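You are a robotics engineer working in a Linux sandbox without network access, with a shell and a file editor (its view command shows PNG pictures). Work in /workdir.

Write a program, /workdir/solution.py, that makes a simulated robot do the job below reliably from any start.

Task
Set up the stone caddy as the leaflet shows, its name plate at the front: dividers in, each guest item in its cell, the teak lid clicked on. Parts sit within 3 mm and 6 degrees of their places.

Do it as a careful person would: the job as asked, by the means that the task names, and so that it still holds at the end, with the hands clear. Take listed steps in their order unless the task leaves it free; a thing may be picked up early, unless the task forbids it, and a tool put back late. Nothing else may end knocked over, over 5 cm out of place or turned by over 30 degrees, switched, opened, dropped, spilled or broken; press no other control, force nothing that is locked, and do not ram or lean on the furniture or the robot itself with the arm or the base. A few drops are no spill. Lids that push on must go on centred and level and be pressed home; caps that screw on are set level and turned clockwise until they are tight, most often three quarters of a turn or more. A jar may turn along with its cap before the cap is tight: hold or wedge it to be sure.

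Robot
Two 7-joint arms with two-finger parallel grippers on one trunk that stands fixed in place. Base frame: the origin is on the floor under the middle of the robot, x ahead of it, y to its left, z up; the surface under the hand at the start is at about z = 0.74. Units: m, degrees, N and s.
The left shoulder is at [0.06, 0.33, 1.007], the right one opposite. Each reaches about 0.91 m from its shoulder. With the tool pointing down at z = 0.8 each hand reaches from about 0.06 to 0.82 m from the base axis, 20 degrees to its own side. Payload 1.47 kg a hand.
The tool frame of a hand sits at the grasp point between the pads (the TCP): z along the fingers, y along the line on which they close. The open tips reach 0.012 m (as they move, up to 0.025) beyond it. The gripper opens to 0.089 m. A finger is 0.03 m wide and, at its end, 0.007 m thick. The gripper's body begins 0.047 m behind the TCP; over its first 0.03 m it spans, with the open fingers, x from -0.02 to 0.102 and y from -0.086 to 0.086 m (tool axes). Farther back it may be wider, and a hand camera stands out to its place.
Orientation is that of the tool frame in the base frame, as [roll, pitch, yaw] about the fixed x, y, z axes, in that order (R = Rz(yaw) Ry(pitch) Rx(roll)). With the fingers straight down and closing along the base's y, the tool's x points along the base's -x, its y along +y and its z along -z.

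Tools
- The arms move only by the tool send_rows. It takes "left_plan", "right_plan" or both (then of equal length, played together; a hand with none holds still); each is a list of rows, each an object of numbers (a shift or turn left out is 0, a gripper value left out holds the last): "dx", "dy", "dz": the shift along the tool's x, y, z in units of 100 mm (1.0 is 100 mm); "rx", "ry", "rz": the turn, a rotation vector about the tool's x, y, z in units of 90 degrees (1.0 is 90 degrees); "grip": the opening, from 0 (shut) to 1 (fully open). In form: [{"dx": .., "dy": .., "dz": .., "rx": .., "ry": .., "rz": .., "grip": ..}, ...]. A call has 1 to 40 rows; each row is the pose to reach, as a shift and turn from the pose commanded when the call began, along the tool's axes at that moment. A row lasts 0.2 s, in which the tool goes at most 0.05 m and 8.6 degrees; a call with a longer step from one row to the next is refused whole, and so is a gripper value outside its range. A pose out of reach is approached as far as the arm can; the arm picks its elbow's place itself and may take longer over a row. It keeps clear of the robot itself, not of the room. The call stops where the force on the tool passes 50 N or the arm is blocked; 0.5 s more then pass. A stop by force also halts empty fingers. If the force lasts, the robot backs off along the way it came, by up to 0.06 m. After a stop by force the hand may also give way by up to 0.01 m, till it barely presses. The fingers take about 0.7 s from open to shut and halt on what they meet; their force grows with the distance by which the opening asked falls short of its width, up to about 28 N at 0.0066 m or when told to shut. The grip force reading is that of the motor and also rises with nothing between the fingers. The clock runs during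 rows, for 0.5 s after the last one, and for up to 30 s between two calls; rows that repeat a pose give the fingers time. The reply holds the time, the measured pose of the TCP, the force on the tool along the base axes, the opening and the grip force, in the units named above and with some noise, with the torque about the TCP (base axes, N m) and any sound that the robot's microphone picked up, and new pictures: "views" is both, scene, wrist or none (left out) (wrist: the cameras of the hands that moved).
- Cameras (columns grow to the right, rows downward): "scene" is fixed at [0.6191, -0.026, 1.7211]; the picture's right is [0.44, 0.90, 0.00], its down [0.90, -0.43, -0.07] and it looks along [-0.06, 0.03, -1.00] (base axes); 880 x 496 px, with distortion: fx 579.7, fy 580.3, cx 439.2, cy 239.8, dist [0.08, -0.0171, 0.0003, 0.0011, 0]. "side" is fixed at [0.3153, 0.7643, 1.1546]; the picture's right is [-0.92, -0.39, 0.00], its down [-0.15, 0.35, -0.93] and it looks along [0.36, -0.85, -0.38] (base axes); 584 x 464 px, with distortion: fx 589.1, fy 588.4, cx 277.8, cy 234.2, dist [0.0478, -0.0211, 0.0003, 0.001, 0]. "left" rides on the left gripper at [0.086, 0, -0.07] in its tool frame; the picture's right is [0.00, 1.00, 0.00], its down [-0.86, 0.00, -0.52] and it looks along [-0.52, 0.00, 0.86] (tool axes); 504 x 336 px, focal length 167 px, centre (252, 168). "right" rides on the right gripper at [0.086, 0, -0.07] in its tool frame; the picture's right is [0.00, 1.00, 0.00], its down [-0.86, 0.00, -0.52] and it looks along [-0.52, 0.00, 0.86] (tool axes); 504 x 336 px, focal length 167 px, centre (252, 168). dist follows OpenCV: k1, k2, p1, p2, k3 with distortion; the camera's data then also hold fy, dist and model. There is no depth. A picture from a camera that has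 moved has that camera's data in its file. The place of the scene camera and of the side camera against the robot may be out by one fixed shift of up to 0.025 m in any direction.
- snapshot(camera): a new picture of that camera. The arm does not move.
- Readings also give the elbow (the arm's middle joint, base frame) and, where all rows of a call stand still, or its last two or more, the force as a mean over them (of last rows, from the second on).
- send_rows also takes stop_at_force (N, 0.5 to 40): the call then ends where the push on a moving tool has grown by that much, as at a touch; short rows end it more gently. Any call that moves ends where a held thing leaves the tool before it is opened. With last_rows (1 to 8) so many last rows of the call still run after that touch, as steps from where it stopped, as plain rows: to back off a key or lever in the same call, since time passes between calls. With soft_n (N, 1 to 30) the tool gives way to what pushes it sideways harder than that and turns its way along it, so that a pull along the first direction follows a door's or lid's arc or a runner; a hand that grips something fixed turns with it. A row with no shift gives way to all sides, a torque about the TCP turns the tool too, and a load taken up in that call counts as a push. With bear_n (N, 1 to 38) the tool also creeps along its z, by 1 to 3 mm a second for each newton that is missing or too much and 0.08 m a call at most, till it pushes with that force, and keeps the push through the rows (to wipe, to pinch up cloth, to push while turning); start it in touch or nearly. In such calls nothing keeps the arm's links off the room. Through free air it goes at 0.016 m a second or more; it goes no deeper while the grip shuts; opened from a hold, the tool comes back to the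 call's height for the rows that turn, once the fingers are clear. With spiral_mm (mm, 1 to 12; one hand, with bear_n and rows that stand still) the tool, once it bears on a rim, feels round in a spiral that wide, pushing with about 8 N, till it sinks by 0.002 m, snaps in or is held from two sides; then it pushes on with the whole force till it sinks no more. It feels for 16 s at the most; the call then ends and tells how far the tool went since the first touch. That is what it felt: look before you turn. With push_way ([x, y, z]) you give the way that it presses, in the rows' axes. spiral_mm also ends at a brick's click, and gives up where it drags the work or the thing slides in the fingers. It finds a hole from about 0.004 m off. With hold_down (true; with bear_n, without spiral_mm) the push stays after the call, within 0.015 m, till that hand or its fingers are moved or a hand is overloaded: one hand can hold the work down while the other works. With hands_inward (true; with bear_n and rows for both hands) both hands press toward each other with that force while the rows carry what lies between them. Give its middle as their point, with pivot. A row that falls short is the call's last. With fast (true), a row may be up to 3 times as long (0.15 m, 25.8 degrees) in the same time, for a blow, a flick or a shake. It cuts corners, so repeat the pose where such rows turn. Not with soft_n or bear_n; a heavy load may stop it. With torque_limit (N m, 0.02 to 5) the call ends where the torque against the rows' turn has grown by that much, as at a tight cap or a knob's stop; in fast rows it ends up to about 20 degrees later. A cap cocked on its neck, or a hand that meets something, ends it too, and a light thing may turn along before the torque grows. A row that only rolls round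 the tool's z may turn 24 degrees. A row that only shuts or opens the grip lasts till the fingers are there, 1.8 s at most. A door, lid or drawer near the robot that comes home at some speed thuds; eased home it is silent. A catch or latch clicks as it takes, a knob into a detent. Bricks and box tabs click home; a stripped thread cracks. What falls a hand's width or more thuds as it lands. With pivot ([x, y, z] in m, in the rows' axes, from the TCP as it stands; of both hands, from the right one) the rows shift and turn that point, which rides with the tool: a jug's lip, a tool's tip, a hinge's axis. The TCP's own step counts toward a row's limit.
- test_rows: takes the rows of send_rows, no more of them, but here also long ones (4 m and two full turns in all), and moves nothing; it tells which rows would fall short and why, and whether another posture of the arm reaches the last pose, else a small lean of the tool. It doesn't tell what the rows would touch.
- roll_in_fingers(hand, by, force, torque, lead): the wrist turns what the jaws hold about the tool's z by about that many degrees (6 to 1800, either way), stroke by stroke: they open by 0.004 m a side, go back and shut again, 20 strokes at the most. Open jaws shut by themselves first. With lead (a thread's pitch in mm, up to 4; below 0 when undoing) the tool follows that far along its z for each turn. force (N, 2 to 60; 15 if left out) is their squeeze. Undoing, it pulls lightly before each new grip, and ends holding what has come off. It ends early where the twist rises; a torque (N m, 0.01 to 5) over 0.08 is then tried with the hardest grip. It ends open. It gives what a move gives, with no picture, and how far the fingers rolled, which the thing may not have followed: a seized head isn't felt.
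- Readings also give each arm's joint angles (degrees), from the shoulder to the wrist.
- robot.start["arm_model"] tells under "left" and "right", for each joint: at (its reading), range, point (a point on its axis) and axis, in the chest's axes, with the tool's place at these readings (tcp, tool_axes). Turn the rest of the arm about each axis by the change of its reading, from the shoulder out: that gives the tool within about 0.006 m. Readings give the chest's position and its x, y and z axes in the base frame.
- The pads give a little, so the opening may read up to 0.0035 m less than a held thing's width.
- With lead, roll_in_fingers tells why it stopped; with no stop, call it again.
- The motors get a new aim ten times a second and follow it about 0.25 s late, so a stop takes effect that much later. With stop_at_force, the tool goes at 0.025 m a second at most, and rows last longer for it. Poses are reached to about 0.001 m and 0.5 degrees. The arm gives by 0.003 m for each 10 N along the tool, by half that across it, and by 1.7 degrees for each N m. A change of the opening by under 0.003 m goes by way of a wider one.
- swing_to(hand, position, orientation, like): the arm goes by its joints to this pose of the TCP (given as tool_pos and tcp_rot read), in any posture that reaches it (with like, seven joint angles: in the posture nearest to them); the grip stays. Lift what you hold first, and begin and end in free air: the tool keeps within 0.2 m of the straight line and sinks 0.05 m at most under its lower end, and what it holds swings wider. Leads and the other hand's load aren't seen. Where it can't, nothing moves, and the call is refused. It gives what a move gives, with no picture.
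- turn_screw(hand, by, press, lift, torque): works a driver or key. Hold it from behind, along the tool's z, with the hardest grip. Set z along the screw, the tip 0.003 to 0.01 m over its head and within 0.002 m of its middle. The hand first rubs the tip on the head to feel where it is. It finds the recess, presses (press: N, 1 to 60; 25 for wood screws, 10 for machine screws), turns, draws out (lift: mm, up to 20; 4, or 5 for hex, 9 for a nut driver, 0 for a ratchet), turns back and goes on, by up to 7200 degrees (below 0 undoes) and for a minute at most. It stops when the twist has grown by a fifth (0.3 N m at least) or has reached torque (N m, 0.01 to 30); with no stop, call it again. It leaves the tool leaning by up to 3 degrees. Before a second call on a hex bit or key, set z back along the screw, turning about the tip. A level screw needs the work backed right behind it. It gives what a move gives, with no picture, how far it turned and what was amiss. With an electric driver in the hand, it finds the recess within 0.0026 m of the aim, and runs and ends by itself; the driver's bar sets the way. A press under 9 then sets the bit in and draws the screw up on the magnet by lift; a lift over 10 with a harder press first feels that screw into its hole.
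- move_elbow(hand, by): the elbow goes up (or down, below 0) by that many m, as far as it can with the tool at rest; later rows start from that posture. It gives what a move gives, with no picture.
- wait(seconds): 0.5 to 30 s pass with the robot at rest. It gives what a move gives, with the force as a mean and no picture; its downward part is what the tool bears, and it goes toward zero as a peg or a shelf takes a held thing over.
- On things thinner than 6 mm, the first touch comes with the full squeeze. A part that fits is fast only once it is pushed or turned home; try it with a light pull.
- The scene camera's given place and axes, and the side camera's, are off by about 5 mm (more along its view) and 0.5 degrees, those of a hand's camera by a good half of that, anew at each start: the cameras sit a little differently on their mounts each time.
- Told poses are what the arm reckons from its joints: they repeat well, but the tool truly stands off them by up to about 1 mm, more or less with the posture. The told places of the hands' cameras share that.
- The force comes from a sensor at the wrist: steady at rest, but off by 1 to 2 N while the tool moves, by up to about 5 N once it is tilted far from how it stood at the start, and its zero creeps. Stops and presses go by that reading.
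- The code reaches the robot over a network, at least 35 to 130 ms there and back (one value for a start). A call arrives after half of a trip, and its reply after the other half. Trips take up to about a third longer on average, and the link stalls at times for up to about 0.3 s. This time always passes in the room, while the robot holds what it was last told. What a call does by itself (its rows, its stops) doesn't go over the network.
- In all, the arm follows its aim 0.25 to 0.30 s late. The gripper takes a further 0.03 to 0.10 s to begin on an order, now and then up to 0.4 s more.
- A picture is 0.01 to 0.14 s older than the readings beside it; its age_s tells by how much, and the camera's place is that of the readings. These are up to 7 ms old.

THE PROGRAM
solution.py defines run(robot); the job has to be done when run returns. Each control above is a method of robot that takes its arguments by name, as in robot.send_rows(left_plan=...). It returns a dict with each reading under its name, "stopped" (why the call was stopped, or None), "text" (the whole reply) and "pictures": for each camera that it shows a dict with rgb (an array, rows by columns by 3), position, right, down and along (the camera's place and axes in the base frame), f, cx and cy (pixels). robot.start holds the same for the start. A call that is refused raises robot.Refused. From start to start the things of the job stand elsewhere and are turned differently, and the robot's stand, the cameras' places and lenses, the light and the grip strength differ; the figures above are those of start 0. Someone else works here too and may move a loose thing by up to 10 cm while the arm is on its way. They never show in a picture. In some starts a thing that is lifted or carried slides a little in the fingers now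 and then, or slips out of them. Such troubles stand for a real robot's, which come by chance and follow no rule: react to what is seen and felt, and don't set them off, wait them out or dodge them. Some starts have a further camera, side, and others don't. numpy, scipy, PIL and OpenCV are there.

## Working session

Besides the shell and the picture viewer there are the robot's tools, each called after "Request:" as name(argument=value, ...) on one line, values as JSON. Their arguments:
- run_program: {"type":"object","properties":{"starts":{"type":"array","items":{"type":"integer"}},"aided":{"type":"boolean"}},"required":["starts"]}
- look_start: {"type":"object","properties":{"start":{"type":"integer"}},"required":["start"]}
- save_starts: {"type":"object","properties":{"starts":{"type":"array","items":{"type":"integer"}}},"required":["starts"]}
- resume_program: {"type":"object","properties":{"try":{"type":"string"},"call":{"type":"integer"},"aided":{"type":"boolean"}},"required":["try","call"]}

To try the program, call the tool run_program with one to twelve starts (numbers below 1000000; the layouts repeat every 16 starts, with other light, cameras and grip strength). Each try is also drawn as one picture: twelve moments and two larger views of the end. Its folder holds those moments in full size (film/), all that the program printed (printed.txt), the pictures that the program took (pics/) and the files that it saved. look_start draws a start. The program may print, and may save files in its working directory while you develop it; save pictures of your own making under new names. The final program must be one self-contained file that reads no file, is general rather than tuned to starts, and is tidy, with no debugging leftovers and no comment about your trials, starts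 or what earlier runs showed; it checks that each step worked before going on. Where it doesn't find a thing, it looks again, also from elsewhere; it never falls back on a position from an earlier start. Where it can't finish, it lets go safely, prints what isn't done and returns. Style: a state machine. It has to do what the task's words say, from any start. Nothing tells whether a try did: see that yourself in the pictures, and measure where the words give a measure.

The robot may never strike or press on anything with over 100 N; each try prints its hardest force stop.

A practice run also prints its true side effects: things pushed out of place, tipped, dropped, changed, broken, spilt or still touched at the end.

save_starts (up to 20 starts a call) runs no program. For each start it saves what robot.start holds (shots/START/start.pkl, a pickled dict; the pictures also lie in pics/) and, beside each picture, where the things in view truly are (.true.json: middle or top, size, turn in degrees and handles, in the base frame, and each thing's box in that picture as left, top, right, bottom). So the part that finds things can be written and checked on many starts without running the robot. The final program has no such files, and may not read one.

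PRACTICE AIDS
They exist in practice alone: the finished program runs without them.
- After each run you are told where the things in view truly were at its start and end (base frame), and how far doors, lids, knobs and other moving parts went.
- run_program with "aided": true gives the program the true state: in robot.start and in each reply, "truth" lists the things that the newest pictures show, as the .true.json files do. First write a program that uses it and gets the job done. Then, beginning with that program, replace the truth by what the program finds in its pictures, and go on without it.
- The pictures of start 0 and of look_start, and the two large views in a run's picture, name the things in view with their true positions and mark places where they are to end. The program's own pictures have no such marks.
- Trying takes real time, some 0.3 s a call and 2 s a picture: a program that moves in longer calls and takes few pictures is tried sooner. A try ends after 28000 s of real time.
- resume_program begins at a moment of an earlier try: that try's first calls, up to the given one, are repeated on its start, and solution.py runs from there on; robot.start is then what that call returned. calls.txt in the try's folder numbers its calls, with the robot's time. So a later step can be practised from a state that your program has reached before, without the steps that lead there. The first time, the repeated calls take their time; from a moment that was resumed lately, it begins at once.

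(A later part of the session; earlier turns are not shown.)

```bash
cd /workdir; cat src/i_job.py
```

```text
# ---------------------------------------------------------------------------------------------
# The job
# ---------------------------------------------------------------------------------------------

class Job:
    """The state machine. Each state is a method that returns the next state, or raises a
    Setback, which leads to the state recover."""

    MOST_SETBACKS = 8       # for any one part

    def __init__(self, robot):
        self.robot, self.world = robot, World()
        self.hands = [Hand(robot, 'left', 1), Hand(robot, 'right', -1)]
        self.scene = None                   # the newest view of the fixed camera
        self.hand, self.part, self.grasp = self.hands[0], None, None
        self.way = []                       # the poses through which the caddy is to slide
        self.caddy_set = None               # where the caddy was found fit to be filled
        self.setbacks = collections.Counter()

    def run(self):
        state = self.survey
        while state:
            try:
                state = state()
            except (Setback, self.robot.Refused) as setback:
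                print('Setback:', setback)
                self.setbacks[self.part] += 1
                state = self.give_up if self.setbacks[self.part] > self.MOST_SETBACKS else self.recover

    # The states that see and decide

    def survey(self):
        """With the arms out of the way, sees where everything is."""
        for hand in self.hands:
            self.withdraw(hand)
        self.scene = self.snapshot('scene')
        self.world.survey(self.scene)
        if self.world.caddy.pose is None:
            return self.search
        return self.choose if self.world.front_known else self.read_plate

    def search(self):
        """Looks from elsewhere for what the fixed camera doesn't show."""
        world = self.world
        thing = world.caddy if world.caddy.pose is None else self.part
        for hand, (x, y, yaw) in itertools.product(self.hands, ((0.6, 0.1, 90), (0.5, 0.25, -90))):
            view = self.view_from(hand, (x, y * hand.side, 0.98), yaw * hand.side)
            if world.find(view, thing):
                return self.choose if world.front_known else self.read_plate
        raise Setback('the %s is not to be seen' % thing.name)

    def read_plate(self):
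        """Looks at the caddy's long sides from close by, to learn which has the name plate."""
        world, caddy = self.world, self.world.caddy
        hand, seen = self.nearest(caddy.middle), caddy.pose
        near_side = caddy.pose[:3, 1] * -np.sign(caddy.pose[0, 1])
        self.measure_caddy([self.view_from(hand, caddy.middle + (0, 0, 0.13), bearing(near_side) + 45)])
        world.align_scene(self.scene, seen)
        for side, askew in ((near_side, 0), (-near_side, 0), (near_side, 40), (near_side, -40)):
            place = caddy.middle + apply(turn('z', askew), side * 0.07) + (0, 0, 0.11)
            if world.plate_shows(self.view_from(hand, place, bearing(side) + askew), side):
                caddy.pose = caddy.pose @ turn('z', 180 * (caddy.pose[:3, 1] @ side > 0))
                world.front_known = True
                return self.choose
        raise Setback('the name plate is not to be seen')

    def choose(self):
        """Decides what is to be done next."""
        world = self.world
        if self.caddy_set is None or np.abs(world.caddy.pose - self.caddy_set).max() > 0.1:
            self.way, blockers = plan_slide(world, self.hands)
            self.part = blockers[0] if blockers else None
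            if blockers or self.way:
                return self.pick_to_shift if blockers else self.slide
            self.caddy_set = world.caddy.pose
        if not world.loose():
            return self.finish
        self.part = world.loose()[0]
        if self.part.pose is None:
            return self.search
        plan = plan_pick(world, serving(self.hands, world.caddy.pose), self.part, [self.part.head])
        if plan is None:
            return self.pick_to_shift
        self.hand = plan[0]
        return self.pick_to_insert if self.hand.calibrated else self.calibrate

    def calibrate(self):
        """Views the caddy from all round, to learn how the hand's camera sits on its mount."""
        hand, caddy = self.hand, self.world.caddy
        yaws = sorted((yaw_of(caddy.pose) + 45 + 90 * i for i in range(4)),
                      key=lambda yaw: hand.roll(pointing_down(*caddy.middle, yaw)))
        self.measure_caddy([self.view_from(hand, caddy.middle + (0, 0, 0.085), yaw) for yaw in yaws], True)
        hand.calibrated = True
        return self.choose

    # The states that handle things

    def slide(self):
        """Takes the caddy by a wall, and slides it over the table."""
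        world, caddy, way = self.world, self.world.caddy, self.way
        while len(way) > 1:
            hand, grip, count = plan_wall_grip(world, self.hands, way)
            self.travel(hand, hand.drawn_in(shift(z=0.07) @ caddy.pose @ grip), 0.036)
            self.measure_caddy([hand.look(world.fixes)])
            if length((caddy.pose - way[0])[:3, 3]) > 0.012:
                raise Setback('the caddy is not where it was')
            hand.follow([shift(z=0.03) @ caddy.pose @ grip], 0.02)
            if hand.feel(caddy.pose @ grip, 6, 0.005):
                raise Setback('the fingers met something beside the wall of the caddy')
            hand.grip(0)
            try:
                if abs(hand.gap - WALL) < 0.004:
                    hand.follow([pose @ grip for pose in way[1:count]], 0.015, rest=2)
                if abs(hand.gap - WALL) > 0.004:
                    raise Setback('the fingers lost the wall of the caddy')
                moved = hand.pose @ inverse(grip)
                world.move_caddy(standing(*moved[:2, 3], TABLE, yaw_of(moved)))
            finally:
                hand.grip(0.03)
                hand.follow([hand.drawn_in(shift(z=0.05) @ hand.aim)])
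            way = way[count - 1:]
        self.way, self.caddy_set = [], caddy.pose
        return self.survey

    def pick_to_shift(self):
        """Takes a part that is in the caddy's way, out of a serving hand's reach, or fallen."""
        part = self.part
        slants = (0, 15, -15, 30, -30, 45, -45) if part.waist else ()
        self.take(self.hands, [part.head] + [part.waist.slanted(slant) for slant in slants])
        return self.set_down

    def set_down(self):
        """Stands the held part on a free spot of the table."""
        world, hand, part = self.world, self.hand, self.part
        servers = serving(self.hands, self.way[-1] if self.way else world.caddy.pose)
        spot = plan_spot(world, hand, part, self.grasp, servers, self.way)
        tool = spot @ inverse(hand.hold)
        self.travel(hand, shift(z=0.016) @ tool)
        hand.feel(shift(z=-0.004) @ tool, 3, 0.002)
        self.let_go(0.008)
        part.pose, part.rest = spot, 'upright'
        return self.survey

    def pick_to_insert(self):
        self.take([self.hand], [self.part.head])
        return self.insert

    def insert(self):
        """Brings the held part over its place, sights it in, and lowers it till it sits."""
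        world, hand, part = self.world, self.hand, self.part
        spin = plan_insertion(world, hand, part)
        above = shift(z=part.entry + 0.014) @ world.place_of(part) @ spin @ inverse(hand.hold)
        while part.waist and world.hidden([(above @ hand.hold)[:3, 3]], apply(above, CAMERA_MOUNT))[0]:
            above = shift(z=0.005) @ above
        self.travel(hand, hand.drawn_in(above))
        self.sight_in()
        seat = world.place_of(part) @ spin @ inverse(hand.hold)
        hand.settle(shift(z=part.entry + 0.008) @ seat)
        if not self.lower(seat) or (part is world.lid and not self.click()):
            hand.follow([shift(z=part.entry + 0.014) @ seat], 0.01)
            raise Setback('the %s does not go home' % part.name)
        self.let_go(0.0013 if part is world.lid else PLAY)
        part.pose = world.place_of(part) @ spin
        return self.check

    def check(self):
        """Looks whether the part, let go, sits at its place."""
        hand, part = self.hand, self.part
        hand.follow([hand.drawn_in(shift(z=0.02) @ hand.aim)])
        part.rest = 'upright'
        if not self.world.sits(hand.look(self.world.fixes), part):
            part.pose = None
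            raise Setback('the %s does not sit at its place' % part.name)
        part.placed = True
        return self.survey

    def recover(self):
        """Goes on after a setback: with the part if it is still held, else from a new survey."""
        hand = self.hand
        if hand.held:
            hand.grip(self.grasp.shut)
            if self.grasp.holds(hand.gap):
                again = self.caddy_set is not None and self.grasp is self.part.head and not self.way
                return self.insert if again and self.setbacks[self.part] % 3 else self.set_down
            hand.held.held, hand.held = False, None
        return self.survey

    def finish(self):
        print('The caddy is set up.')

    def give_up(self):
        """Puts down what is held, draws the hands back, and tells what is left."""
        with contextlib.suppress(Setback, self.robot.Refused):
            if self.hand.held:
                self.set_down()
            for hand in self.hands:
                self.withdraw(hand)
        print('Not done:', ', '.join(part.name for part in self.world.loose()))

    # Moves and looks that the states are made of

    def nearest(self, place):
        return min(self.hands, key=lambda hand: length(place - hand.shoulder))

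    def travel(self, hand, goal, opening=None):
        for other in self.hands:
            if other is not hand:
                self.withdraw(other)
        hand.follow(plan_route(self.world, hand, goal, opening), opening=opening, rest=1)

    def withdraw(self, hand):
        if not hand.parked:
            roll = hand.roll(hand.pose)
            if hand.pose[2, 3] < 0.95 or abs(roll) > 120:
                x, y, _ = hand.shoulder + unit((hand.pose[:3, 3] - hand.shoulder) * (1, 1, 0)) * 0.4
                goal = pointing_down(x, y, 1.0, hand.azimuth(hand.pose) + np.clip(roll, -110, 110))
                hand.follow(plan_route(self.world, hand, goal, None))
            hand.park()

    def snapshot(self, camera):
        return View(camera, self.robot.snapshot(camera=camera)['pictures'][camera], self.world.fixes)

    def view_from(self, hand, place, yaw, opening=FULL_GAP):
        """A picture from about this place, or from as much higher as keeps the hand clear."""
        x, y, z = place
        roll = np.clip(hand.roll(pointing_down(x, y, z, yaw)), 5 - MOST_ROLL, MOST_ROLL - 5)
        yaw, skin = bearing(np.array(place) - hand.shoulder) + roll, gripper_points(opening)
        while self.world.clearance(apply(hand.drawn_in(pointing_down(x, y, z, yaw)), skin)) < 0.016:
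            x, z = x - 0.004, z + 0.006
        self.travel(hand, hand.drawn_in(pointing_down(x, y, z, yaw)), opening)
        return hand.look(self.world.fixes)

    def measure_caddy(self, views, calibrate=False):
        world, caddy = self.world, self.world.caddy
        start = Search(views[0], caddy, world.others(caddy)).climb(caddy.pose, True)
        estimate = Estimate(caddy.shape, caddy.colours, start, (0.005, 0.005, 0, 0, 0, 3))
        fit([(view, [estimate]) for view in views], world.hiders(caddy), (8, 6, 4, 3, 2, 1.5, 1.5),
            (0.004,) * 3 + (0.5,) * 3 if calibrate else None)
        log('caddy', calibrate, (estimate.pose - caddy.pose)[:2, 3] * 1000, estimate.matched, estimate.sought, estimate.change[6], world.fixes[views[0].camera][:3] * 1000, np.degrees(world.fixes[views[0].camera][3:]))
        if estimate.share < 0.4:
            raise Setback('the caddy is not where it was')
        world.move_caddy(estimate.pose)

    def take(self, hands, grasps):
        """Looks at the part from one side and from close above, then takes it and lifts it."""
        world, part = self.world, self.part

        def plan():
            found = plan_pick(world, hands, part, grasps)
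            if found is None:
                raise Setback('no hand can take the %s' % part.name)
            return found

        hand, grasp, part.pose, play = plan()
        tool, top = part.pose @ grasp.pose, apply(part.pose, part.shape.corners)[:, 2].max()
        roll = hand.roll(tool)
        yaw = hand.azimuth(tool) + roll - np.copysign(60, roll)
        views = [self.view_from(hand, (*part.middle[:2], top + 0.055), yaw)]
        world.refine(views, part)
        hands = [hand]
        hand, grasp, part.pose, play = plan()
        tool, opening = part.pose @ grasp.pose, grasp.width + 2 * play
        back = (top + 0.008 - apply(tool, (0, 0, tip_reach(grasp.width)))[2]) / -tool[2, 2]
        self.travel(hand, hand.drawn_in(tool @ shift(z=-back - 0.02)), opening)
        hand.follow([hand.drawn_in(tool @ shift(z=-back))], 0.02, rest=1)
        world.refine(views + [hand.look(world.fixes)], part)
        tool = part.pose @ grasp.pose
        hand.follow([hand.drawn_in(tool @ shift(z=-back))])
        if hand.feel(tool, 5, 0.005):
            hand.follow([hand.aim @ shift(z=-back)])
            raise Setback('the fingers met something beside the %s' % part.name)
        hand.follow([tool], rest=1)
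        offset = (inverse(hand.pose) @ part.pose)[:3, 3]
        hand.grip(grasp.shut)
        log('grip', part.name, hand.gap * 1000, hand.reply[hand.name + '_grip_force'], 'slant', grasp.slant, 'play', play * 1000)
        if not grasp.holds(hand.gap):
            hand.grip(opening)
            hand.follow([hand.aim @ shift(z=-back)])
            raise Setback('the fingers missed the %s' % part.name)
        hand.held, hand.hold, part.pose, part.held = part, inverse(grasp.pose), None, True
        hand.hold[[0, 2], 3] = offset[[0, 2]]
        self.hand, self.grasp = hand, grasp
        hand.follow([shift(z=0.015) @ hand.aim], 0.005)

    def sight_in(self):
        """Measures the held part and what it goes into in one picture."""
        world, hand, caddy = self.world, self.hand, self.world.caddy
        view = hand.look(world.fixes)
        world.measure_hold(view, hand)
        held = [(hand.held.shape, hand.pose @ hand.hold)]
        estimate = world.track(view, caddy, (0.0005, 0.0005, 0, 0, 0, 0.3), held)
        if estimate.share < 0.5:
            world.find(view, caddy)
            raise Setback('the caddy is not where it was')
        world.move_caddy(estimate.pose)
        if hand.held is world.lid:
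            world.jar.pose = world.track(view, world.jar, (0.0005, 0.0005, 0, 0, 0, 0), held).pose

    def lower(self, seat):
        """Lowers the held part gently. Where it catches, edges away from the touch and goes on.
        Tells whether the tool came down to the seat."""
        hand, part = self.hand, self.part
        free = hand.load
        for _ in range(8):
            hand.feel(shift(z=seat[2, 3] - 0.004 - hand.aim[2, 3]) @ hand.aim, 2.5, 0.0015)
            height = hand.pose[2, 3] - seat[2, 3]
            log('lower', part.name, 'at', untwist(inverse(seat) @ hand.pose)[:3] * 1000, np.degrees(untwist(inverse(seat) @ hand.pose)[3:]))
            if not self.grasp.holds(hand.gap):
                raise Setback('the %s has slipped out' % part.name)
            if height < 0.002:
                return True
            hand.follow([shift(z=-0.0012) @ hand.aim], rest=2)
            force, torque = (hand.load - free) @ hand.pose[:3, :3]
            log('   press', untwist(inverse(seat) @ hand.pose)[:3] * 1000, force, torque)
            if force[2] > -0.7:
                continue
            if height < min(0.012, part.entry / 2):
                return True
            step = np.clip(0.0004 * force[:2], -0.0006, 0.0006)
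            if part.waist:      # a high touch is on a divider, a low one on the caddy's rim
                outward = self.world.caddy.pose[:3, :2] @ np.sign(part.home[:2, 3])
                step += (0.0007 if height > 0.036 else -0.0007) * outward @ hand.pose[:3, :2]
            elif abs(force[1]) < -0.7 * force[2]:       # the torque tells which end touches
                touch = -torque[1] / force[2] - hand.hold[0, 3]
                step[0] -= 0.0007 * np.sign(touch) * (abs(touch) > 0.025)
            hand.follow([shift(z=0.003) @ hand.aim @ shift(*step)], rest=2)
        return False

    def click(self):
        """Presses the lid down till it is heard to snap home; tells whether it was."""
        hand, start, snapped = self.hand, self.hand.aim, False
        for depth in np.arange(0.002, 0.0121, 0.002):
            hand.send([shift(z=-depth) @ start] * 2)
            log('click', depth * 1000, (hand.pose - start)[:3, 3] * 1000, hand.load[0])
            if 'snap' in hand.reply.get('heard', ''):
                snapped = True
                break
        hand.follow([start], rest=1)
        return snapped

    def let_go(self, play):
        """Opens the fingers, and draws them back off the part."""
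        hand, part = self.hand, self.hand.held
        part.pose, part.held, hand.held = hand.pose @ hand.hold, False, None
        hand.grip(self.grasp.width + 2 * play)
        hand.follow([hand.drawn_in(hand.aim @ shift(z=self.grasp.height - part.top - 0.02))], 0.01)


def run(robot):
    Job(robot).run()
```

```bash
cd /workdir; cat src/d_vision.py src/e_search.py
```

```text
# ---------------------------------------------------------------------------------------------
# Vision
# ---------------------------------------------------------------------------------------------

def paint(mask, pixels):
    hull = cv2.convexHull(np.round(np.clip(pixels, -4e3, 4e3) * 8).astype(np.int32))
    cv2.fillConvexPoly(mask, hull, 1, shift=3)


def disc(radius):
    return cv2.getStructuringElement(cv2.MORPH_ELLIPSE, (2 * radius + 1, 2 * radius + 1))


class View:
    """A picture, sorted by colour, with the camera that took it."""

    def __init__(self, camera, picture, fixes, tool=None, gap=None):
        self.camera, self.fixes, self.tool, self.gap = camera, fixes, tool, gap
        self.told = shift(*(picture['position'] if tool is None else apply(tool, CAMERA_MOUNT)))
        axes = np.column_stack([picture[key] for key in ('right', 'down', 'along')])
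        self.told[:3, :3] = Rotation.from_matrix(axes).as_matrix()
        self.focal = np.array([picture['f'], picture.get('fy', picture['f'])])
        self.centre = np.array([picture['cx'], picture['cy']]) - 0.5
        self.dist = np.asarray(picture.get('dist', np.zeros(5)), float)
        self.rgb = np.asarray(picture['rgb'], np.float32)
        self.size = self.rgb.shape[:2]
        self.sort_colours()
        self.covered = self.own_hand() if tool is not None else np.zeros(self.size, bool)

    @property
    def pose(self):
        return self.told @ twist(self.fixes[self.camera])

    def sort_colours(self):
        logs = np.log(cv2.GaussianBlur(self.rgb, (0, 0), 0.8) + 4)
        sample = logs[::3, ::3].reshape(-1, 3)
        sample = sample[sample[:, 1] > np.log(60)]
        blueness = sample[:, 2] - sample[:, 0]
        counts, steps = np.histogram(blueness, 90, (-0.3, 0.6))
        counts = np.convolve(counts, np.hanning(9), 'same')
        peaks = (counts >= np.roll(counts, 1)) & (counts >= np.roll(counts, -1))
        bluest = steps[np.flatnonzero(peaks & (counts > 0.15 * counts.max()))[-1]]
        table = sample[np.abs(blueness - bluest) < 0.04]
        self.light = logs[..., 1] - np.median(table[:, 1])
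        tint = (logs[..., ::2] - logs[..., 1:2]) - np.median(table[:, ::2] - table[:, 1:2], axis=0)
        self.tint = tint - GREY.astype(np.float32)
        strength = np.linalg.norm(self.tint, axis=2)
        hue = np.degrees(np.arctan2(self.tint[..., 1], self.tint[..., 0]))
        self.masks = {name: ((hue - low) % 360 < high - low) & (strength > least)
                      for name, (low, high, least) in HUES.items()}
        coloured = np.any(list(self.masks.values()), axis=0)
        self.faint = {name: ((hue - low + 12) % 360 < high - low + 24) & (strength > 0.4 * least)
                      for name, (low, high, least) in HUES.items() if name != 'blue'}
        self.masks['table'] = ~coloured & (np.linalg.norm(tint, axis=2) < strength)
        plain = ~coloured & ~self.masks['table']
        self.masks['grey'] = plain & (self.light > -0.62)
        self.masks['dark'] = ~coloured & (self.light < -0.62)

    def own_hand(self):
        """The pixels that the camera's own gripper may cover."""
        mask = np.zeros(self.size, np.uint8)
        mask[290:] = 1
        for block in finger_blocks(self.gap):
            paint(mask, self.project(apply(self.tool, block.corners)))
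        return cv2.dilate(mask, disc(2)) > 0

    def project(self, points, pose=None):
        seen = apply(inverse(self.pose if pose is None else pose), points)
        flat = seen[..., :2] / np.maximum(seen[..., 2:], 0.005)
        if self.dist.any():
            k1, k2, p1, p2, k3 = self.dist
            x, y = flat[..., 0], flat[..., 1]
            r = np.minimum(x * x + y * y, 2.0)
            gain = 1 + r * (k1 + r * (k2 + r * k3))
            flat = np.stack([x * gain + 2 * p1 * x * y + p2 * (r + 2 * x * x),
                             y * gain + 2 * p2 * x * y + p1 * (r + 2 * y * y)], axis=-1)
        return flat * self.focal + self.centre

    def onto_level(self, pixels, z):
        """Where the rays of these pixels meet the height z."""
        flat = ((np.reshape(pixels, (-1, 1, 2)) - self.centre) / self.focal).astype(float)
        flat = cv2.undistortPoints(flat, np.eye(3), self.dist)[:, 0]
        pose = self.pose
        rays = np.c_[flat, np.ones(len(flat))] @ pose[:3, :3].T
        return pose[:3, 3] + rays * ((z - pose[2, 3]) / np.minimum(rays[:, 2], -1e-3))[:, None]

    def silhouette(self, shape, pose, grow=0):
        """The pixels that the shape covers: a mask, and the window of the picture it fills."""
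        pixels = self.project(apply(pose, shape.corners))
        low = np.clip(pixels.min(0) - grow - 1, 0, np.array(self.size[::-1]) - 1).astype(int)
        high = np.clip(pixels.max(0) + grow + 2, low + 1, self.size[::-1]).astype(int)
        mask = np.zeros((high - low)[::-1], np.uint8)
        for part in np.split(pixels - low, np.cumsum([len(s.corners) for s in shape.solids])[:-1]):
            paint(mask, part)
        if grow:
            mask = cv2.dilate(mask, disc(grow))
        return mask > 0, np.s_[low[1]:high[1], low[0]:high[0]]

    def inside(self, pixels, margin=3):
        return np.all((pixels > margin) & (pixels < np.array(self.size[::-1]) - 1 - margin), axis=-1)

    def sample(self, image, pixels):
        flat = pixels.reshape(len(pixels), -1, 2).astype(np.float32)
        out = cv2.remap(image.astype(np.float32, copy=False), flat, None, cv2.INTER_LINEAR,
                        borderMode=cv2.BORDER_REPLICATE)
        return out.reshape(pixels.shape[:-1] + image.shape[2:])


def find_edges(view, shape, pose, colours, hiders, reach):
    """Seeks each visible edge point of the shape within reach pixels of where it should show.

    Returns the points (in the thing's frame), the pixels where they were found, the edges'
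    normals there, which of them lie on the outline, and the number of points that were sought.
    """
    camera = view.pose
    points, tangents, outward, outline = shape.edges(apply(inverse(pose), camera[:3, 3]))
    placed = apply(pose, points)
    pixels = view.project(placed, camera)
    along = view.project(apply(pose, points + tangents * 0.001), camera) - pixels
    keep = view.inside(pixels) & (np.linalg.norm(along, axis=1) > 0.12 * view.focal[0] * 0.001
                                  / np.linalg.norm(placed - camera[:3, 3], axis=1))
    for other, its_pose in hiders:
        local = inverse(its_pose)
        starts = apply(local, placed)
        keep &= ~other.crosses(starts, apply(local, camera[:3, 3]) - starts, 0.0015)
    if keep.any():
        keep[keep] = view.sample(view.covered, pixels[keep, None])[:, 0] < 0.1
    if not keep.any():
        return np.zeros((0, 3)), np.zeros((0, 2)), np.zeros((0, 2)), np.zeros(0), 0
    points, outward, outline, pixels = points[keep], outward[keep], outline[keep], pixels[keep]
    along = unit(along[keep])
    normals = np.c_[-along[:, 1], along[:, 0]]
    off = view.project(apply(pose, points + outward * 0.001), camera) - pixels
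    normals *= np.where((normals * off).sum(1) < 0, -1, 1)[:, None]

    steps = np.arange(-reach - 2, reach + 2.01, 0.5)
    grid = (pixels[:, None, None] + normals[:, None, None] * steps[:, None, None]
            + along[:, None, None] * np.array([-1.0, 0.0, 1.0])[:, None])
    profile = view.sample(view.rgb, grid).mean(2)
    slope = (profile[:, 5:-3] - profile[:, 3:-5])
    strength = np.linalg.norm(slope, axis=2)
    own = np.any([view.faint.get(c, view.masks[c]) for c in colours], axis=0)
    if colours[0] == 'grey':
        own = view.masks['grey']
    own = view.sample(own, grid).mean(2)
    inner, outer = own[:, :-8], own[:, 8:]
    gate = inner * np.where(outline[:, None], 1 - 0.75 * outer, 1.0)
    if colours[0] == 'grey':
        gate = gate * np.where(slope.sum(2) < 0, 1.0, 0.4 * (1 - outer))
    peak = (strength >= np.roll(strength, 1, 1)) & (strength >= np.roll(strength, -1, 1))
    peak[:, [0, -1]] = False
    score = peak * gate * np.sqrt(strength) * np.exp(-0.5 * (steps[4:-4] / reach) ** 2)
    best, rows = np.clip(score.argmax(1), 1, score.shape[1] - 2), np.arange(len(score))
    before, at, after = (strength[rows, best + i] for i in (-1, 0, 1))
    where = steps[4:-4][best] + 0.25 * (before - after) / np.minimum(before - 2 * at + after, -1e-6)
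    found = (score[rows, best] > 1.0) & (at > 7)
    pixels = pixels + normals * where[:, None]
    return points[found], pixels[found], normals[found], outline[found], len(points)


class Estimate:
    """A thing's pose as a fit may change it: by a twist about pivot, of the given spread
    (metres and degrees). With in_hand, pose and pivot count from the tool of each view.
    A seventh unknown takes up the pixels by which blur makes the thing look thicker."""

    def __init__(self, shape, colours, pose, spread, pivot=None, in_hand=False):
        self.shape, self.colours, self.in_hand = shape, colours, in_hand
        self.start = pose
        self.pivot = shift(*apply(pose, shape.middle)) if pivot is None else pivot
        self.spread = np.r_[spread[:3], np.radians(spread[3:]), 0.4] + 1e-7
        self.change = np.zeros(7)
        self.matched = self.sought = 0

    @property
    def pose(self):
        return self.pivot @ twist(self.change[:6]) @ inverse(self.pivot) @ self.start

    @property
    def share(self):
        return self.matched / max(self.sought, 1)

    def frame(self, view):
        return view.tool if self.in_hand else np.eye(4)


def fit(sightings, hiders=(), reaches=(4, 3, 2, 1.5), camera_spread=None):
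    """Fits estimates to the edges in views. sightings pairs each view with the estimates that
    it shows. With camera_spread, the mounting error of the views' camera is fitted too."""
    estimates = list(dict.fromkeys(e for _, shown in sightings for e in shown))
    fix = sightings[0][0].fixes[sightings[0][0].camera]
    spreads = np.concatenate([e.spread for e in estimates] + [np.full(6, 1e-7)])
    if camera_spread is not None:
        spreads[-6:] = np.r_[camera_spread[:3], np.radians(camera_spread[3:])]
    for reach in reaches:
        matches = []
        for e in estimates:
            e.sought = 0
        for view, shown in sightings:
            for e in shown:
                others = [(o.shape, o.frame(view) @ o.pose) for o in shown if o is not e]
                *found, sought = find_edges(view, e.shape, e.frame(view) @ e.pose, e.colours,
                                            list(hiders) + others, reach)
                matches.append((view, e, *found))
                e.sought += sought
        for _ in range(4):
            state = np.concatenate([e.change for e in estimates] + [fix * (camera_spread is not None)])
            normal, pull = np.diag(spreads ** -2.0), -state / spreads ** 2
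            for e in estimates:
                e.matched = 0
            for view, e, points, pixels, normals, outline in matches:
                camera, pivot = view.pose, e.frame(view) @ e.pivot
                placed = apply(e.frame(view) @ e.pose, points)
                miss = ((view.project(placed, camera) - pixels) * normals).sum(1) + e.change[6] * outline
                seen, scaled = apply(inverse(camera), placed), normals * view.focal
                slope = np.c_[scaled, -(scaled * seen[:, :2]).sum(1) / seen[:, 2]] / seen[:, 2:]
                local = slope @ camera[:3, :3].T @ pivot[:3, :3]
                lever = apply(inverse(pivot), placed) - e.change[:3]
                rows, i = np.zeros((len(miss), len(spreads))), 7 * estimates.index(e)
                rows[:, i:i + 7] = np.c_[local, np.cross(lever, local), outline]
                rows[:, -6:] = -np.c_[slope, np.cross(seen, slope)]
                weight = 2.0 / (1 + (miss / (0.3 * reach)) ** 2) ** 2
                normal += rows.T @ (rows * weight[:, None])
                pull -= rows.T @ (weight * miss)
                e.matched += int((np.abs(miss) < 0.8).sum())
            step = np.linalg.solve(normal, pull)
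            for i, e in enumerate(estimates):
                e.change = e.change + step[7 * i:7 * i + 7]
            if camera_spread is not None:
                fix += step[-6:]
    doubt = np.sqrt(np.diag(np.linalg.inv(normal)))
    for i, e in enumerate(estimates):
        e.doubt = doubt[7 * i:7 * i + 7]
    return matches



CELL = 0.003
GROUND = np.stack(np.meshgrid(np.arange(0.2, 1.1, CELL), np.arange(-0.66, 0.66, CELL),
                              indexing='ij'), axis=-1)


def seen_from_above(view, image, z):
    """The image, laid onto the level z as a map over GROUND; 0 outside the picture."""
    points = np.dstack([GROUND, np.full(GROUND.shape[:2], z)])
    pixels = view.project(points)
    ahead = apply(inverse(view.pose), points)[..., 2] > 0.02
    return view.sample(image, pixels) * (view.inside(pixels, 0) & ahead)


def find_leaflet(view, leaflet):
    """The leaflet stands where a band of its width is not table, with table before and beside."""
    board = ~view.masks['table'] & ~view.covered
    board = cv2.blur(board.astype(np.float32), (3, 3))
    half, lie = leaflet.shape.high[0], leaflet.rests['upright'][0]
    across, up = np.linspace(-half + 0.01, half - 0.01, 14), np.linspace(0.01, 0.09, 5)
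    inside = ([(x, 0, 0.01) for x in across], [(s * (half - 0.01), 0, z) for z in up for s in (-1, 1)])
    outside = ([(x, -0.008, -0.008) for x in across], *([(s * (half + 0.012), 0, z) for z in up]
                                                        for s in (-1, 1)))
    spots = GROUND[GROUND[:, 0, 0] > 0.55][::2, ::2].reshape(-1, 2)
    spots = np.c_[spots, np.full(len(spots), TABLE)]
    spots = spots[np.abs(view.sample(cv2.blur(board, (15, 15)), view.project(spots)[None])[0] - 0.5) < 0.4]
    best = 0.0, None
    for yaw in range(-135, -44, 2):
        def cover(points):
            pixels = view.project(spots[None] + apply(turn('z', yaw) @ lie, points)[:, None])
            return view.sample(board, pixels).mean(0)

        scores = np.min([cover(p) for p in inside], 0) - np.mean([cover(p) for p in outside], 0)
        if scores.max() > best[0]:
            best = scores.max(), standing(*spots[scores.argmax()], yaw) @ lie
    return best


class Search:
    """Looks for one thing in one view by its colours; others are things whose place is known."""

    def __init__(self, view, thing, others):
        self.view, self.thing = view, thing
        self.own = view.masks[thing.colours[0]] & ~view.covered
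        self.weights = np.where(self.own, 1.0, -1.0).astype(np.float32)
        for colour in thing.colours[1:]:
            self.weights[view.masks[colour]] = 0.25
        self.blind = view.covered.copy()
        for other in others:
            mask, window = view.silhouette(other.shape, other.pose, 2)
            self.blind[window] |= mask & (thing.colours[0] in other.colours or ~self.own[window])
        self.own &= ~self.blind
        self.weights[self.blind] = 0

    def overlap(self, pose):
        mask, window = self.view.silhouette(self.thing.shape, pose)
        return float(self.weights[window][mask].sum())

    def merit(self, pose):
        """Near 1 where the thing's colours fill its outline and don't spill over it; None
        where too little of it would show."""
        wide, window = self.view.silhouette(self.thing.shape, pose, 5)
        mask = cv2.erode(wide.astype(np.uint8), disc(5)) > 0
        ring = wide & ~(cv2.dilate(mask.astype(np.uint8), disc(1)) > 0) & ~self.blind[window]
        shown = mask & ~self.blind[window]
        if shown.sum() < max(15, 0.25 * mask.sum()):
            return None
        own = self.own[window]
        filled = (self.weights[window][shown] > 0).mean() * min(1, 4 * own[shown].mean())
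        return float(filled - (own[ring].mean() if ring.any() else 0))

    def climb(self, pose, turns, stride=0.008):
        """The pose nearby that covers the thing's colours best."""
        shape, best = self.thing.shape, self.overlap(pose)
        while stride > 0.0007:
            middle = shift(*apply(pose, shape.middle))
            angle = np.degrees(stride / length(shape.high - shape.middle))
            steps = [shift(stride), shift(0, stride)]
            steps += [middle @ turn('z', angle) @ inverse(middle)] * bool(turns)
            trials = [step @ pose for step in steps] + [inverse(step) @ pose for step in steps]
            scores = [self.overlap(trial) for trial in trials]
            if max(scores) > best:
                best, pose = max(scores), trials[int(np.argmax(scores))]
            else:
                stride /= 2
        return pose

    def stencil(self, pose):
        """A filter for the map: the thing's footprint, less a ring round it."""
        corners = apply(pose, self.thing.shape.corners)[:, :2]
        half = int(np.abs(corners).max() / CELL) + 7
        mask = np.zeros((2 * half + 1,) * 2, np.uint8)
        paint(mask, corners[:, ::-1] / CELL + half)
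        ring = cv2.dilate(mask, disc(6)) - cv2.dilate(mask, disc(1))
        return (mask / mask.sum() - ring / ring.sum()).astype(np.float32)

    def anywhere(self, rests, level=TABLE):
        """The places where the thing may be, each with its merit, its pose and its rest."""
        found = []
        for rest in rests:
            lie, period = self.thing.rests[rest]
            corners = apply(lie, self.thing.shape.corners)
            chart = seen_from_above(self.view, self.own, level + 0.6 * corners[:, 2].max())
            yaws = np.arange(0, min(max(period, 1), 180), 10 if np.ptp(corners) > 0.09 else 22.5)
            replies = np.array([cv2.filter2D(chart, -1, self.stencil(turn('z', yaw) @ lie))
                                for yaw in yaws])
            strongest = replies.max(0)
            for _ in range(3):
                cell = np.unravel_index(strongest.argmax(), strongest.shape)
                if strongest[cell] < max(0.12, 0.5 * replies.max()):
                    break
                strongest[np.linalg.norm(GROUND - GROUND[cell], axis=-1) < 0.03] = 0
                yaw = yaws[replies[(slice(None), *cell)].argmax()]
                for flip in (0, 180) if period == 360 else (0,):
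                    pose = self.climb(standing(*GROUND[cell], level, yaw + flip) @ lie, period)
                    found.append((self.merit(pose) or 0.0, pose, rest))
        return found


def measure(views, thing, pose, hiders, reaches=(3, 2, 1.5)):
    """Fits a thing that rests on a level to its edges in the views."""
    turns = 4 * bool(thing.period or lean_of(pose) > 45)
    estimate = Estimate(thing.shape, thing.colours, pose, (0.004, 0.004, 0.0003, 0, 0, turns))
    fit([(view, [estimate]) for view in views], hiders, reaches)
    return estimate
```

```bash
cd /workdir; cat src/f_world.py src/g_arms.py
```

```text
# ---------------------------------------------------------------------------------------------
# What is known of the table
# ---------------------------------------------------------------------------------------------

class World:
    """The things, where they were last seen, and the bare table between them."""

    def __init__(self):
        self.fixes = {camera: np.zeros(6) for camera in ('scene', 'side', 'left', 'right')}
        self.leaflet, self.caddy, self.parts = make_leaflet(), make_caddy(), make_parts()
        self.jar, self.lid = self.parts[-2:]
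        self.front_known = False
        self.room = np.zeros(GROUND.shape[:2], np.float32)

    def known(self, *but):
        return [thing for thing in [self.leaflet, self.caddy] + self.parts
                if thing.pose is not None and thing not in but]

    def loose(self):
        return [part for part in self.parts if not part.placed]

    def place_of(self, part):
        """The pose that the part is to have."""
        return (self.jar if part is self.lid else self.caddy).pose @ part.home

    def hiders(self, *but):
        """All that may hide an edge from a camera, the rails of the dividers' stand included."""
        rails = Shape(Block((-0.036, 0.036), (-0.007, 0.007), (0, STAND_TOP - STAND_FLOOR)))
        return ([(thing.shape, thing.pose) for thing in self.known(*but)]
                + [(rails, part.pose) for part in self.loose()
                   if part.pose is not None and part.rest == 'racked'])

    def hidden(self, points, eye, *but):
        """Which of the points are hidden from the eye by something."""
        hidden = np.zeros(len(points), bool)
        for shape, pose in self.hiders(*but):
            starts = apply(inverse(pose), points)
            hidden |= shape.crosses(starts, apply(inverse(pose), eye) - starts, 0.005)
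        return hidden

    def move_caddy(self, pose):
        """Gives the caddy a new pose; what is in it goes along."""
        for part in self.parts:
            if part.placed:
                part.pose = pose @ inverse(self.caddy.pose) @ part.pose
        self.caddy.pose = pose

    def others(self, thing):
        """What else is known; the parts in the caddy count as the caddy."""
        inside = [part for part in self.parts if part.placed and thing is self.caddy]
        return self.known(thing, *inside)

    def gone(self, view, thing, least):
        """Whether the view shows that the thing has left its place."""
        merit = Search(view, thing, self.others(thing)).merit(thing.pose)
        log('merit', view.camera, thing.name, merit)
        return merit is not None and merit < least

    def find(self, view, thing):
        """Seeks the thing all over the view; tells whether it was found."""
        best, found = 0.85, None
        hiders = [(other.shape, other.pose) for other in self.others(thing)]
        for merit, pose, rest in Search(view, thing, self.others(thing)).anywhere(thing.rests):
            if merit > 0.5:
                estimate = measure([view], thing, pose, hiders)
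                score = merit + 0.5 * estimate.share + 0.1 * (rest == next(iter(thing.rests)))
                log('find', view.camera, thing.name, rest, merit, estimate.share, estimate.pose[:3, 3] * 1000)
                if score > best:
                    best, found = score, (estimate.pose, rest)
        if found and thing is self.caddy and self.front_known:
            flipped = abs(wrap(yaw_of(found[0]) - yaw_of(thing.pose))) > 90
            self.move_caddy(found[0] @ turn('z', 180 * flipped))
        elif found:
            thing.pose, thing.rest = found
        return found is not None

    def survey(self, view):
        """Forgets the loose parts that have left their places, and seeks all that is missing."""
        if self.leaflet.pose is None:
            merit, pose = find_leaflet(view, self.leaflet)
            if merit < 0.5:
                raise Setback('the leaflet is not to be seen')
            self.leaflet.pose = measure([view], self.leaflet, pose, [], (4, 3, 2)).pose
        for part in self.loose():
            if part.pose is not None and self.gone(view, part, 0.5):
                part.pose = None
        if self.caddy.pose is None or self.gone(view, self.caddy, 0.7):
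            self.find(view, self.caddy)
        for part in self.loose():
            if part.pose is None and not part.held:
                self.find(view, part)
        self.chart_room(view)

    def align_scene(self, view, seen):
        """Corrects the fixed camera's place, from where it saw the caddy and where that is."""
        self.fixes[view.camera][:3] += view.told[:3, :3].T @ (self.caddy.pose - seen)[:3, 3]
        caddy = Estimate(self.caddy.shape, self.caddy.colours, self.caddy.pose, np.zeros(6))
        fit([(view, [caddy])], self.hiders(self.caddy), camera_spread=(0.02, 0.02, 0.015, 0.5, 0.5, 0.5))
        for thing in [self.leaflet] + self.loose():
            thing.pose = None
        self.survey(view)

    def plate_shows(self, view, side):
        """Whether the brass plate is seen on the caddy's long wall toward side."""
        y = CADDY_HALF[1] * np.sign(self.caddy.pose[:3, 1] @ side)
        points = apply(self.caddy.pose, [(x, y, z) for x in np.linspace(-0.022, 0.022, 12)
                                         for z in np.linspace(0.008, 0.032, 13)])
        pixels = view.project(points)
        free = (view.inside(pixels) & (view.sample(view.covered, pixels[None])[0] < 0.1)
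                & ~self.hidden(points, view.pose[:3, 3], self.caddy))
        brass = view.sample(view.masks['yellow'], pixels[None])[0]
        log('plate', free.mean(), brass[free].mean())
        return free.mean() > 0.3 and brass[free].mean() > 0.1

    def refine(self, views, part):
        """Measures a loose part from close by. The last of the views must show it there, and its
        neighbours where they were."""
        search = Search(views[-1], part, self.known(part))
        pose = part.pose if views[1:] else search.climb(part.pose, part.rests[part.rest][1])
        estimate = measure(views, part, pose, self.hiders(part), (6, 4, 3, 2, 1.5))
        merit = search.merit(estimate.pose) or 0
        log('refine', part.name, 'merit', merit, 'share', estimate.share, estimate.sought, 'climb', (pose - part.pose)[:2, 3] * 1000, 'moved', (estimate.pose - part.pose)[:2, 3] * 1000, wrap(yaw_of(estimate.pose) - yaw_of(part.pose)), 'at', estimate.pose[:2, 3] * 1000)
        if merit < 0.3 or estimate.share < 0.5:
            part.pose = None
            raise Setback('the %s is not where it was' % part.name)
        part.pose = estimate.pose
        for other in self.loose():
            if (other is not part and other.pose is not None and other.waist
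                    and length(other.middle - part.middle) < 0.25 and self.gone(views[-1], other, 0.1)):
                other.pose = None
                raise Setback('the %s has been moved' % other.name)

    def measure_hold(self, view, hand):
        """Measures how the held part sits in the fingers. It may have sunk there, and a divider
        may have pitched."""
        part, down = hand.held, -view.tool[2, :3]
        spread = (0.0004, 0.0003, 0.003, 0.2, 0 if part.waist else 4, 0.2)
        estimates = [Estimate(part.shape, part.colours, shift(*down * sunk) @ hand.hold, spread,
                              shift(z=tip_reach(hand.gap) - 0.006), in_hand=True)
                     for sunk in (0.001, 0.005, 0.009)[:3 if part.waist else 1]]
        for estimate in estimates:
            fit([(view, [estimate])], self.hiders())
        best = max(estimates, key=lambda estimate: estimate.share)
        log('hold', part.name, (best.pose - hand.hold)[:3, 3] * 1000, np.degrees(best.change[3:6]), best.matched, best.sought)
        if abs(np.degrees(best.change[4])) > 1.2:
            hand.hold = best.pose
        elif part.waist:
            hand.hold = shift(*down * max(down @ (best.pose - hand.hold)[:3, 3], 0)) @ hand.hold

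    def track(self, view, thing, spread, hiders=()):
        """Fits a thing that should be much where it was."""
        estimate = Estimate(thing.shape, thing.colours, thing.pose, spread)
        fit([(view, [estimate])], self.hiders(thing) + list(hiders))
        log('track', thing.name, estimate.change[:3] * 1000, np.degrees(estimate.change[3:6]), estimate.matched, estimate.sought)
        return estimate

    def sits(self, view, part):
        """Whether the view shows the part down at its place, and upright."""
        spin = 3 * bool(part.period)
        free = self.track(view, part, (0.001, 0.001, 0.004, 3, 3, spin))
        if free.share < 0.4 or free.change[2] > 0.0035 or lean_of(free.pose) > 5:
            return False
        if part.waist:
            part.pose = self.track(view, part, (0.001, 0.001, 0, 0, 0, spin)).pose
        return True

    def chart_room(self, view):
        """Maps how far each spot is from anything but bare table and the known things."""
        bare = view.masks['table'] & ~view.masks['dark']
        for thing in self.known(self.leaflet):
            if thing.rest != 'racked':
                mask, window = view.silhouette(thing.shape, thing.pose, 5)
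                bare[window] |= mask
        bare = cv2.morphologyEx(bare.astype(np.uint8), cv2.MORPH_CLOSE, disc(2))
        chart = seen_from_above(view, bare, TABLE + STAND_TOP / 2) > 0.5
        self.room = cv2.distanceTransform(chart.astype(np.uint8), cv2.DIST_L2, 5) * CELL

    def room_at(self, points):
        cells = np.round((points[..., :2] - GROUND[0, 0]) / CELL).astype(int)
        cells = np.clip(cells, 0, np.array(self.room.shape) - 1)
        return self.room[cells[..., 0], cells[..., 1]]

    def clearance(self, points, *but):
        """How near the points come to a thing, or to low clutter; 0.03 at the most."""
        points = points.reshape(-1, 3)
        least = 0.03
        low = points[points[:, 2] < TABLE + STAND_TOP + least]
        if len(low):
            above = np.maximum(low[:, 2] - TABLE - STAND_TOP, 0)
            least = min(least, np.hypot(self.room_at(low), above).min())
        for thing in self.known(*but):
            corners = apply(thing.pose, thing.shape.corners)
            near = np.all((points > corners.min(0) - least) & (points < corners.max(0) + least), 1)
            if near.any():
                local = apply(inverse(thing.pose), points[near])
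                least = min(least, thing.shape.distance(local).min())
        return least


# ---------------------------------------------------------------------------------------------
# The arms
# ---------------------------------------------------------------------------------------------

MOST_STRETCH, MOST_ROLL = 0.641, 160


def pointing_down(x, y, z, yaw):
    """The tool's pose with the fingers straight down and the camera on the bearing yaw."""
    return standing(x, y, z, yaw) @ DOWN


def between(start, end, stride, swing=8.0):
    """Poses along the straight way to end, at most stride and swing apart."""
    step = untwist(inverse(start) @ end)
    count = int(np.ceil(max(length(step[:3]) / stride, np.degrees(length(step[3:])) / swing, 0.5)))
    return [start @ twist(step * i / count) for i in range(1, count + 1)]


class Hand:
    """One arm, moved by the poses of its tool."""

    def __init__(self, robot, name, side):
        self.robot, self.name, self.side = robot, name, side
        self.shoulder = np.array([0.06, 0.33 * side, 1.007])
        self.read(robot.start)
        self.aim = self.pose
        self.held = self.hold = None        # the part in the fingers, and its pose in the tool
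        self.parked = self.calibrated = False

    def read(self, reply):
        self.reply = reply
        self.pose = shift(*reply[self.name + '_tool_pos'])
        angles = reply[self.name + '_tcp_rot']
        self.pose[:3, :3] = Rotation.from_euler('xyz', angles, degrees=True).as_matrix()
        self.gap = reply[self.name + '_finger_gap']
        force = reply.get(self.name + '_mean force', reply[self.name + '_force'])
        self.load = np.array([force, reply[self.name + '_wrist_torque']], float)

    def stretch(self, pose):
        """How far the arm has to span from the shoulder to the wrist."""
        span = pose[:3, 3] - 0.247 * pose[:3, 2] - self.shoulder
        along = span @ pose[:3, 2]
        return np.hypot(along, length(span - along * pose[:3, 2]) - 0.076)

    def azimuth(self, pose):
        return bearing(pose[:3, 3] - self.shoulder)

    def roll(self, pose):
        """The turn of the last joint: 0 with the camera away from the shoulder."""
        yaw = np.degrees(np.arctan2(pose[1, 0] + pose[0, 1], pose[0, 0] - pose[1, 1]))
        return wrap(yaw - self.azimuth(pose))

    def reaches(self, pose):
        return (self.stretch(pose) < MOST_STRETCH + 1e-4 and abs(self.roll(pose)) < MOST_ROLL
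                and length((pose[:3, 3] - 0.247 * pose[:3, 2] - self.shoulder)[:2]) > 0.2)

    def drawn_in(self, pose):
        """The pose, brought toward the shoulder as far as the arm's length asks."""
        while self.stretch(pose) > MOST_STRETCH:
            pose = shift(*unit((self.shoulder - pose[:3, 3])[:2]) * 0.002) @ pose
        return pose

    def send(self, poses, opening=None, **options):
        """Runs rows through the poses; tells whether they ran to their end."""
        self.parked = False
        for first in range(0, len(poses), 20):
            rows = []
            for pose in poses[first:first + 20]:
                step = untwist(inverse(self.aim) @ pose) * np.repeat((10, 2 / np.pi), 3)
                rows.append(dict(zip(('dx', 'dy', 'dz', 'rx', 'ry', 'rz'), step.tolist())))
                if opening is not None:
                    rows[-1]['grip'] = float(min(opening / FULL_GAP, 1))
            self.read(self.robot.send_rows(**{self.name + '_plan': rows}, **options))
            self.aim = pose
            if self.reply['stopped'] or length(self.pose[:3, 3] - pose[:3, 3]) > 0.012:
                self.aim = self.pose
                return False
        return True

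    def follow(self, poses, stride=0.04, opening=None, rest=0):
        """Goes through the poses in free air, and rests for so many rows at the last."""
        way = [step for start, end in zip([self.aim] + poses, poses)
               for step in between(start, end, stride)]
        if not self.send(way + way[-1:] * rest, opening):
            raise Setback('the %s hand was stopped: %s' % (self.name, self.reply['stopped']))

    def feel(self, goal, force, stride=0.004):
        """Goes straight toward the goal; tells whether it touched something before."""
        start = self.aim
        if self.send(between(start, goal, stride), stop_at_force=force):
            return False
        way = unit((goal - start)[:3, 3])
        self.aim = shift(*way * (way @ (self.pose - goal)[:3, 3])) @ goal
        return True

    def grip(self, opening):
        self.send([self.aim], opening)

    def settle(self, goal):
        """Comes down onto the goal closely. The arm doesn't follow very small steps, so each
        correction goes by way of a pose above, turned a little."""
        for _ in range(5):
            self.follow([goal @ shift(z=-0.005) @ turn('z', 3)] * 2 + [goal], rest=3)
            miss = untwist(inverse(goal) @ self.pose)
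            if length(miss[:2]) < 0.0004 and np.degrees(np.abs(miss[3:])).max() < 0.25:
                break
            self.aim = goal @ twist(0.6 * miss)

    def look(self, fixes):
        self.send([self.aim] * 2, views='wrist')
        return View(self.name, self.reply['pictures'][self.name], fixes, self.pose, self.gap)

    def park(self):
        """Swings in beside the trunk, clear of the cameras' sight, with the elbow up."""
        if not self.parked:
            place = [0.27, 0.41 * self.side, 1.0]
            azimuth = bearing(place - self.shoulder)
            self.read(self.robot.swing_to(
                hand=self.name, position=place, orientation=[180.0, 0.0, 90.0 * self.side],
                like=[-azimuth * self.side, 0, 0, 110, 0, 60, 90 - abs(azimuth)]))
            self.aim, self.parked = self.pose, True
```

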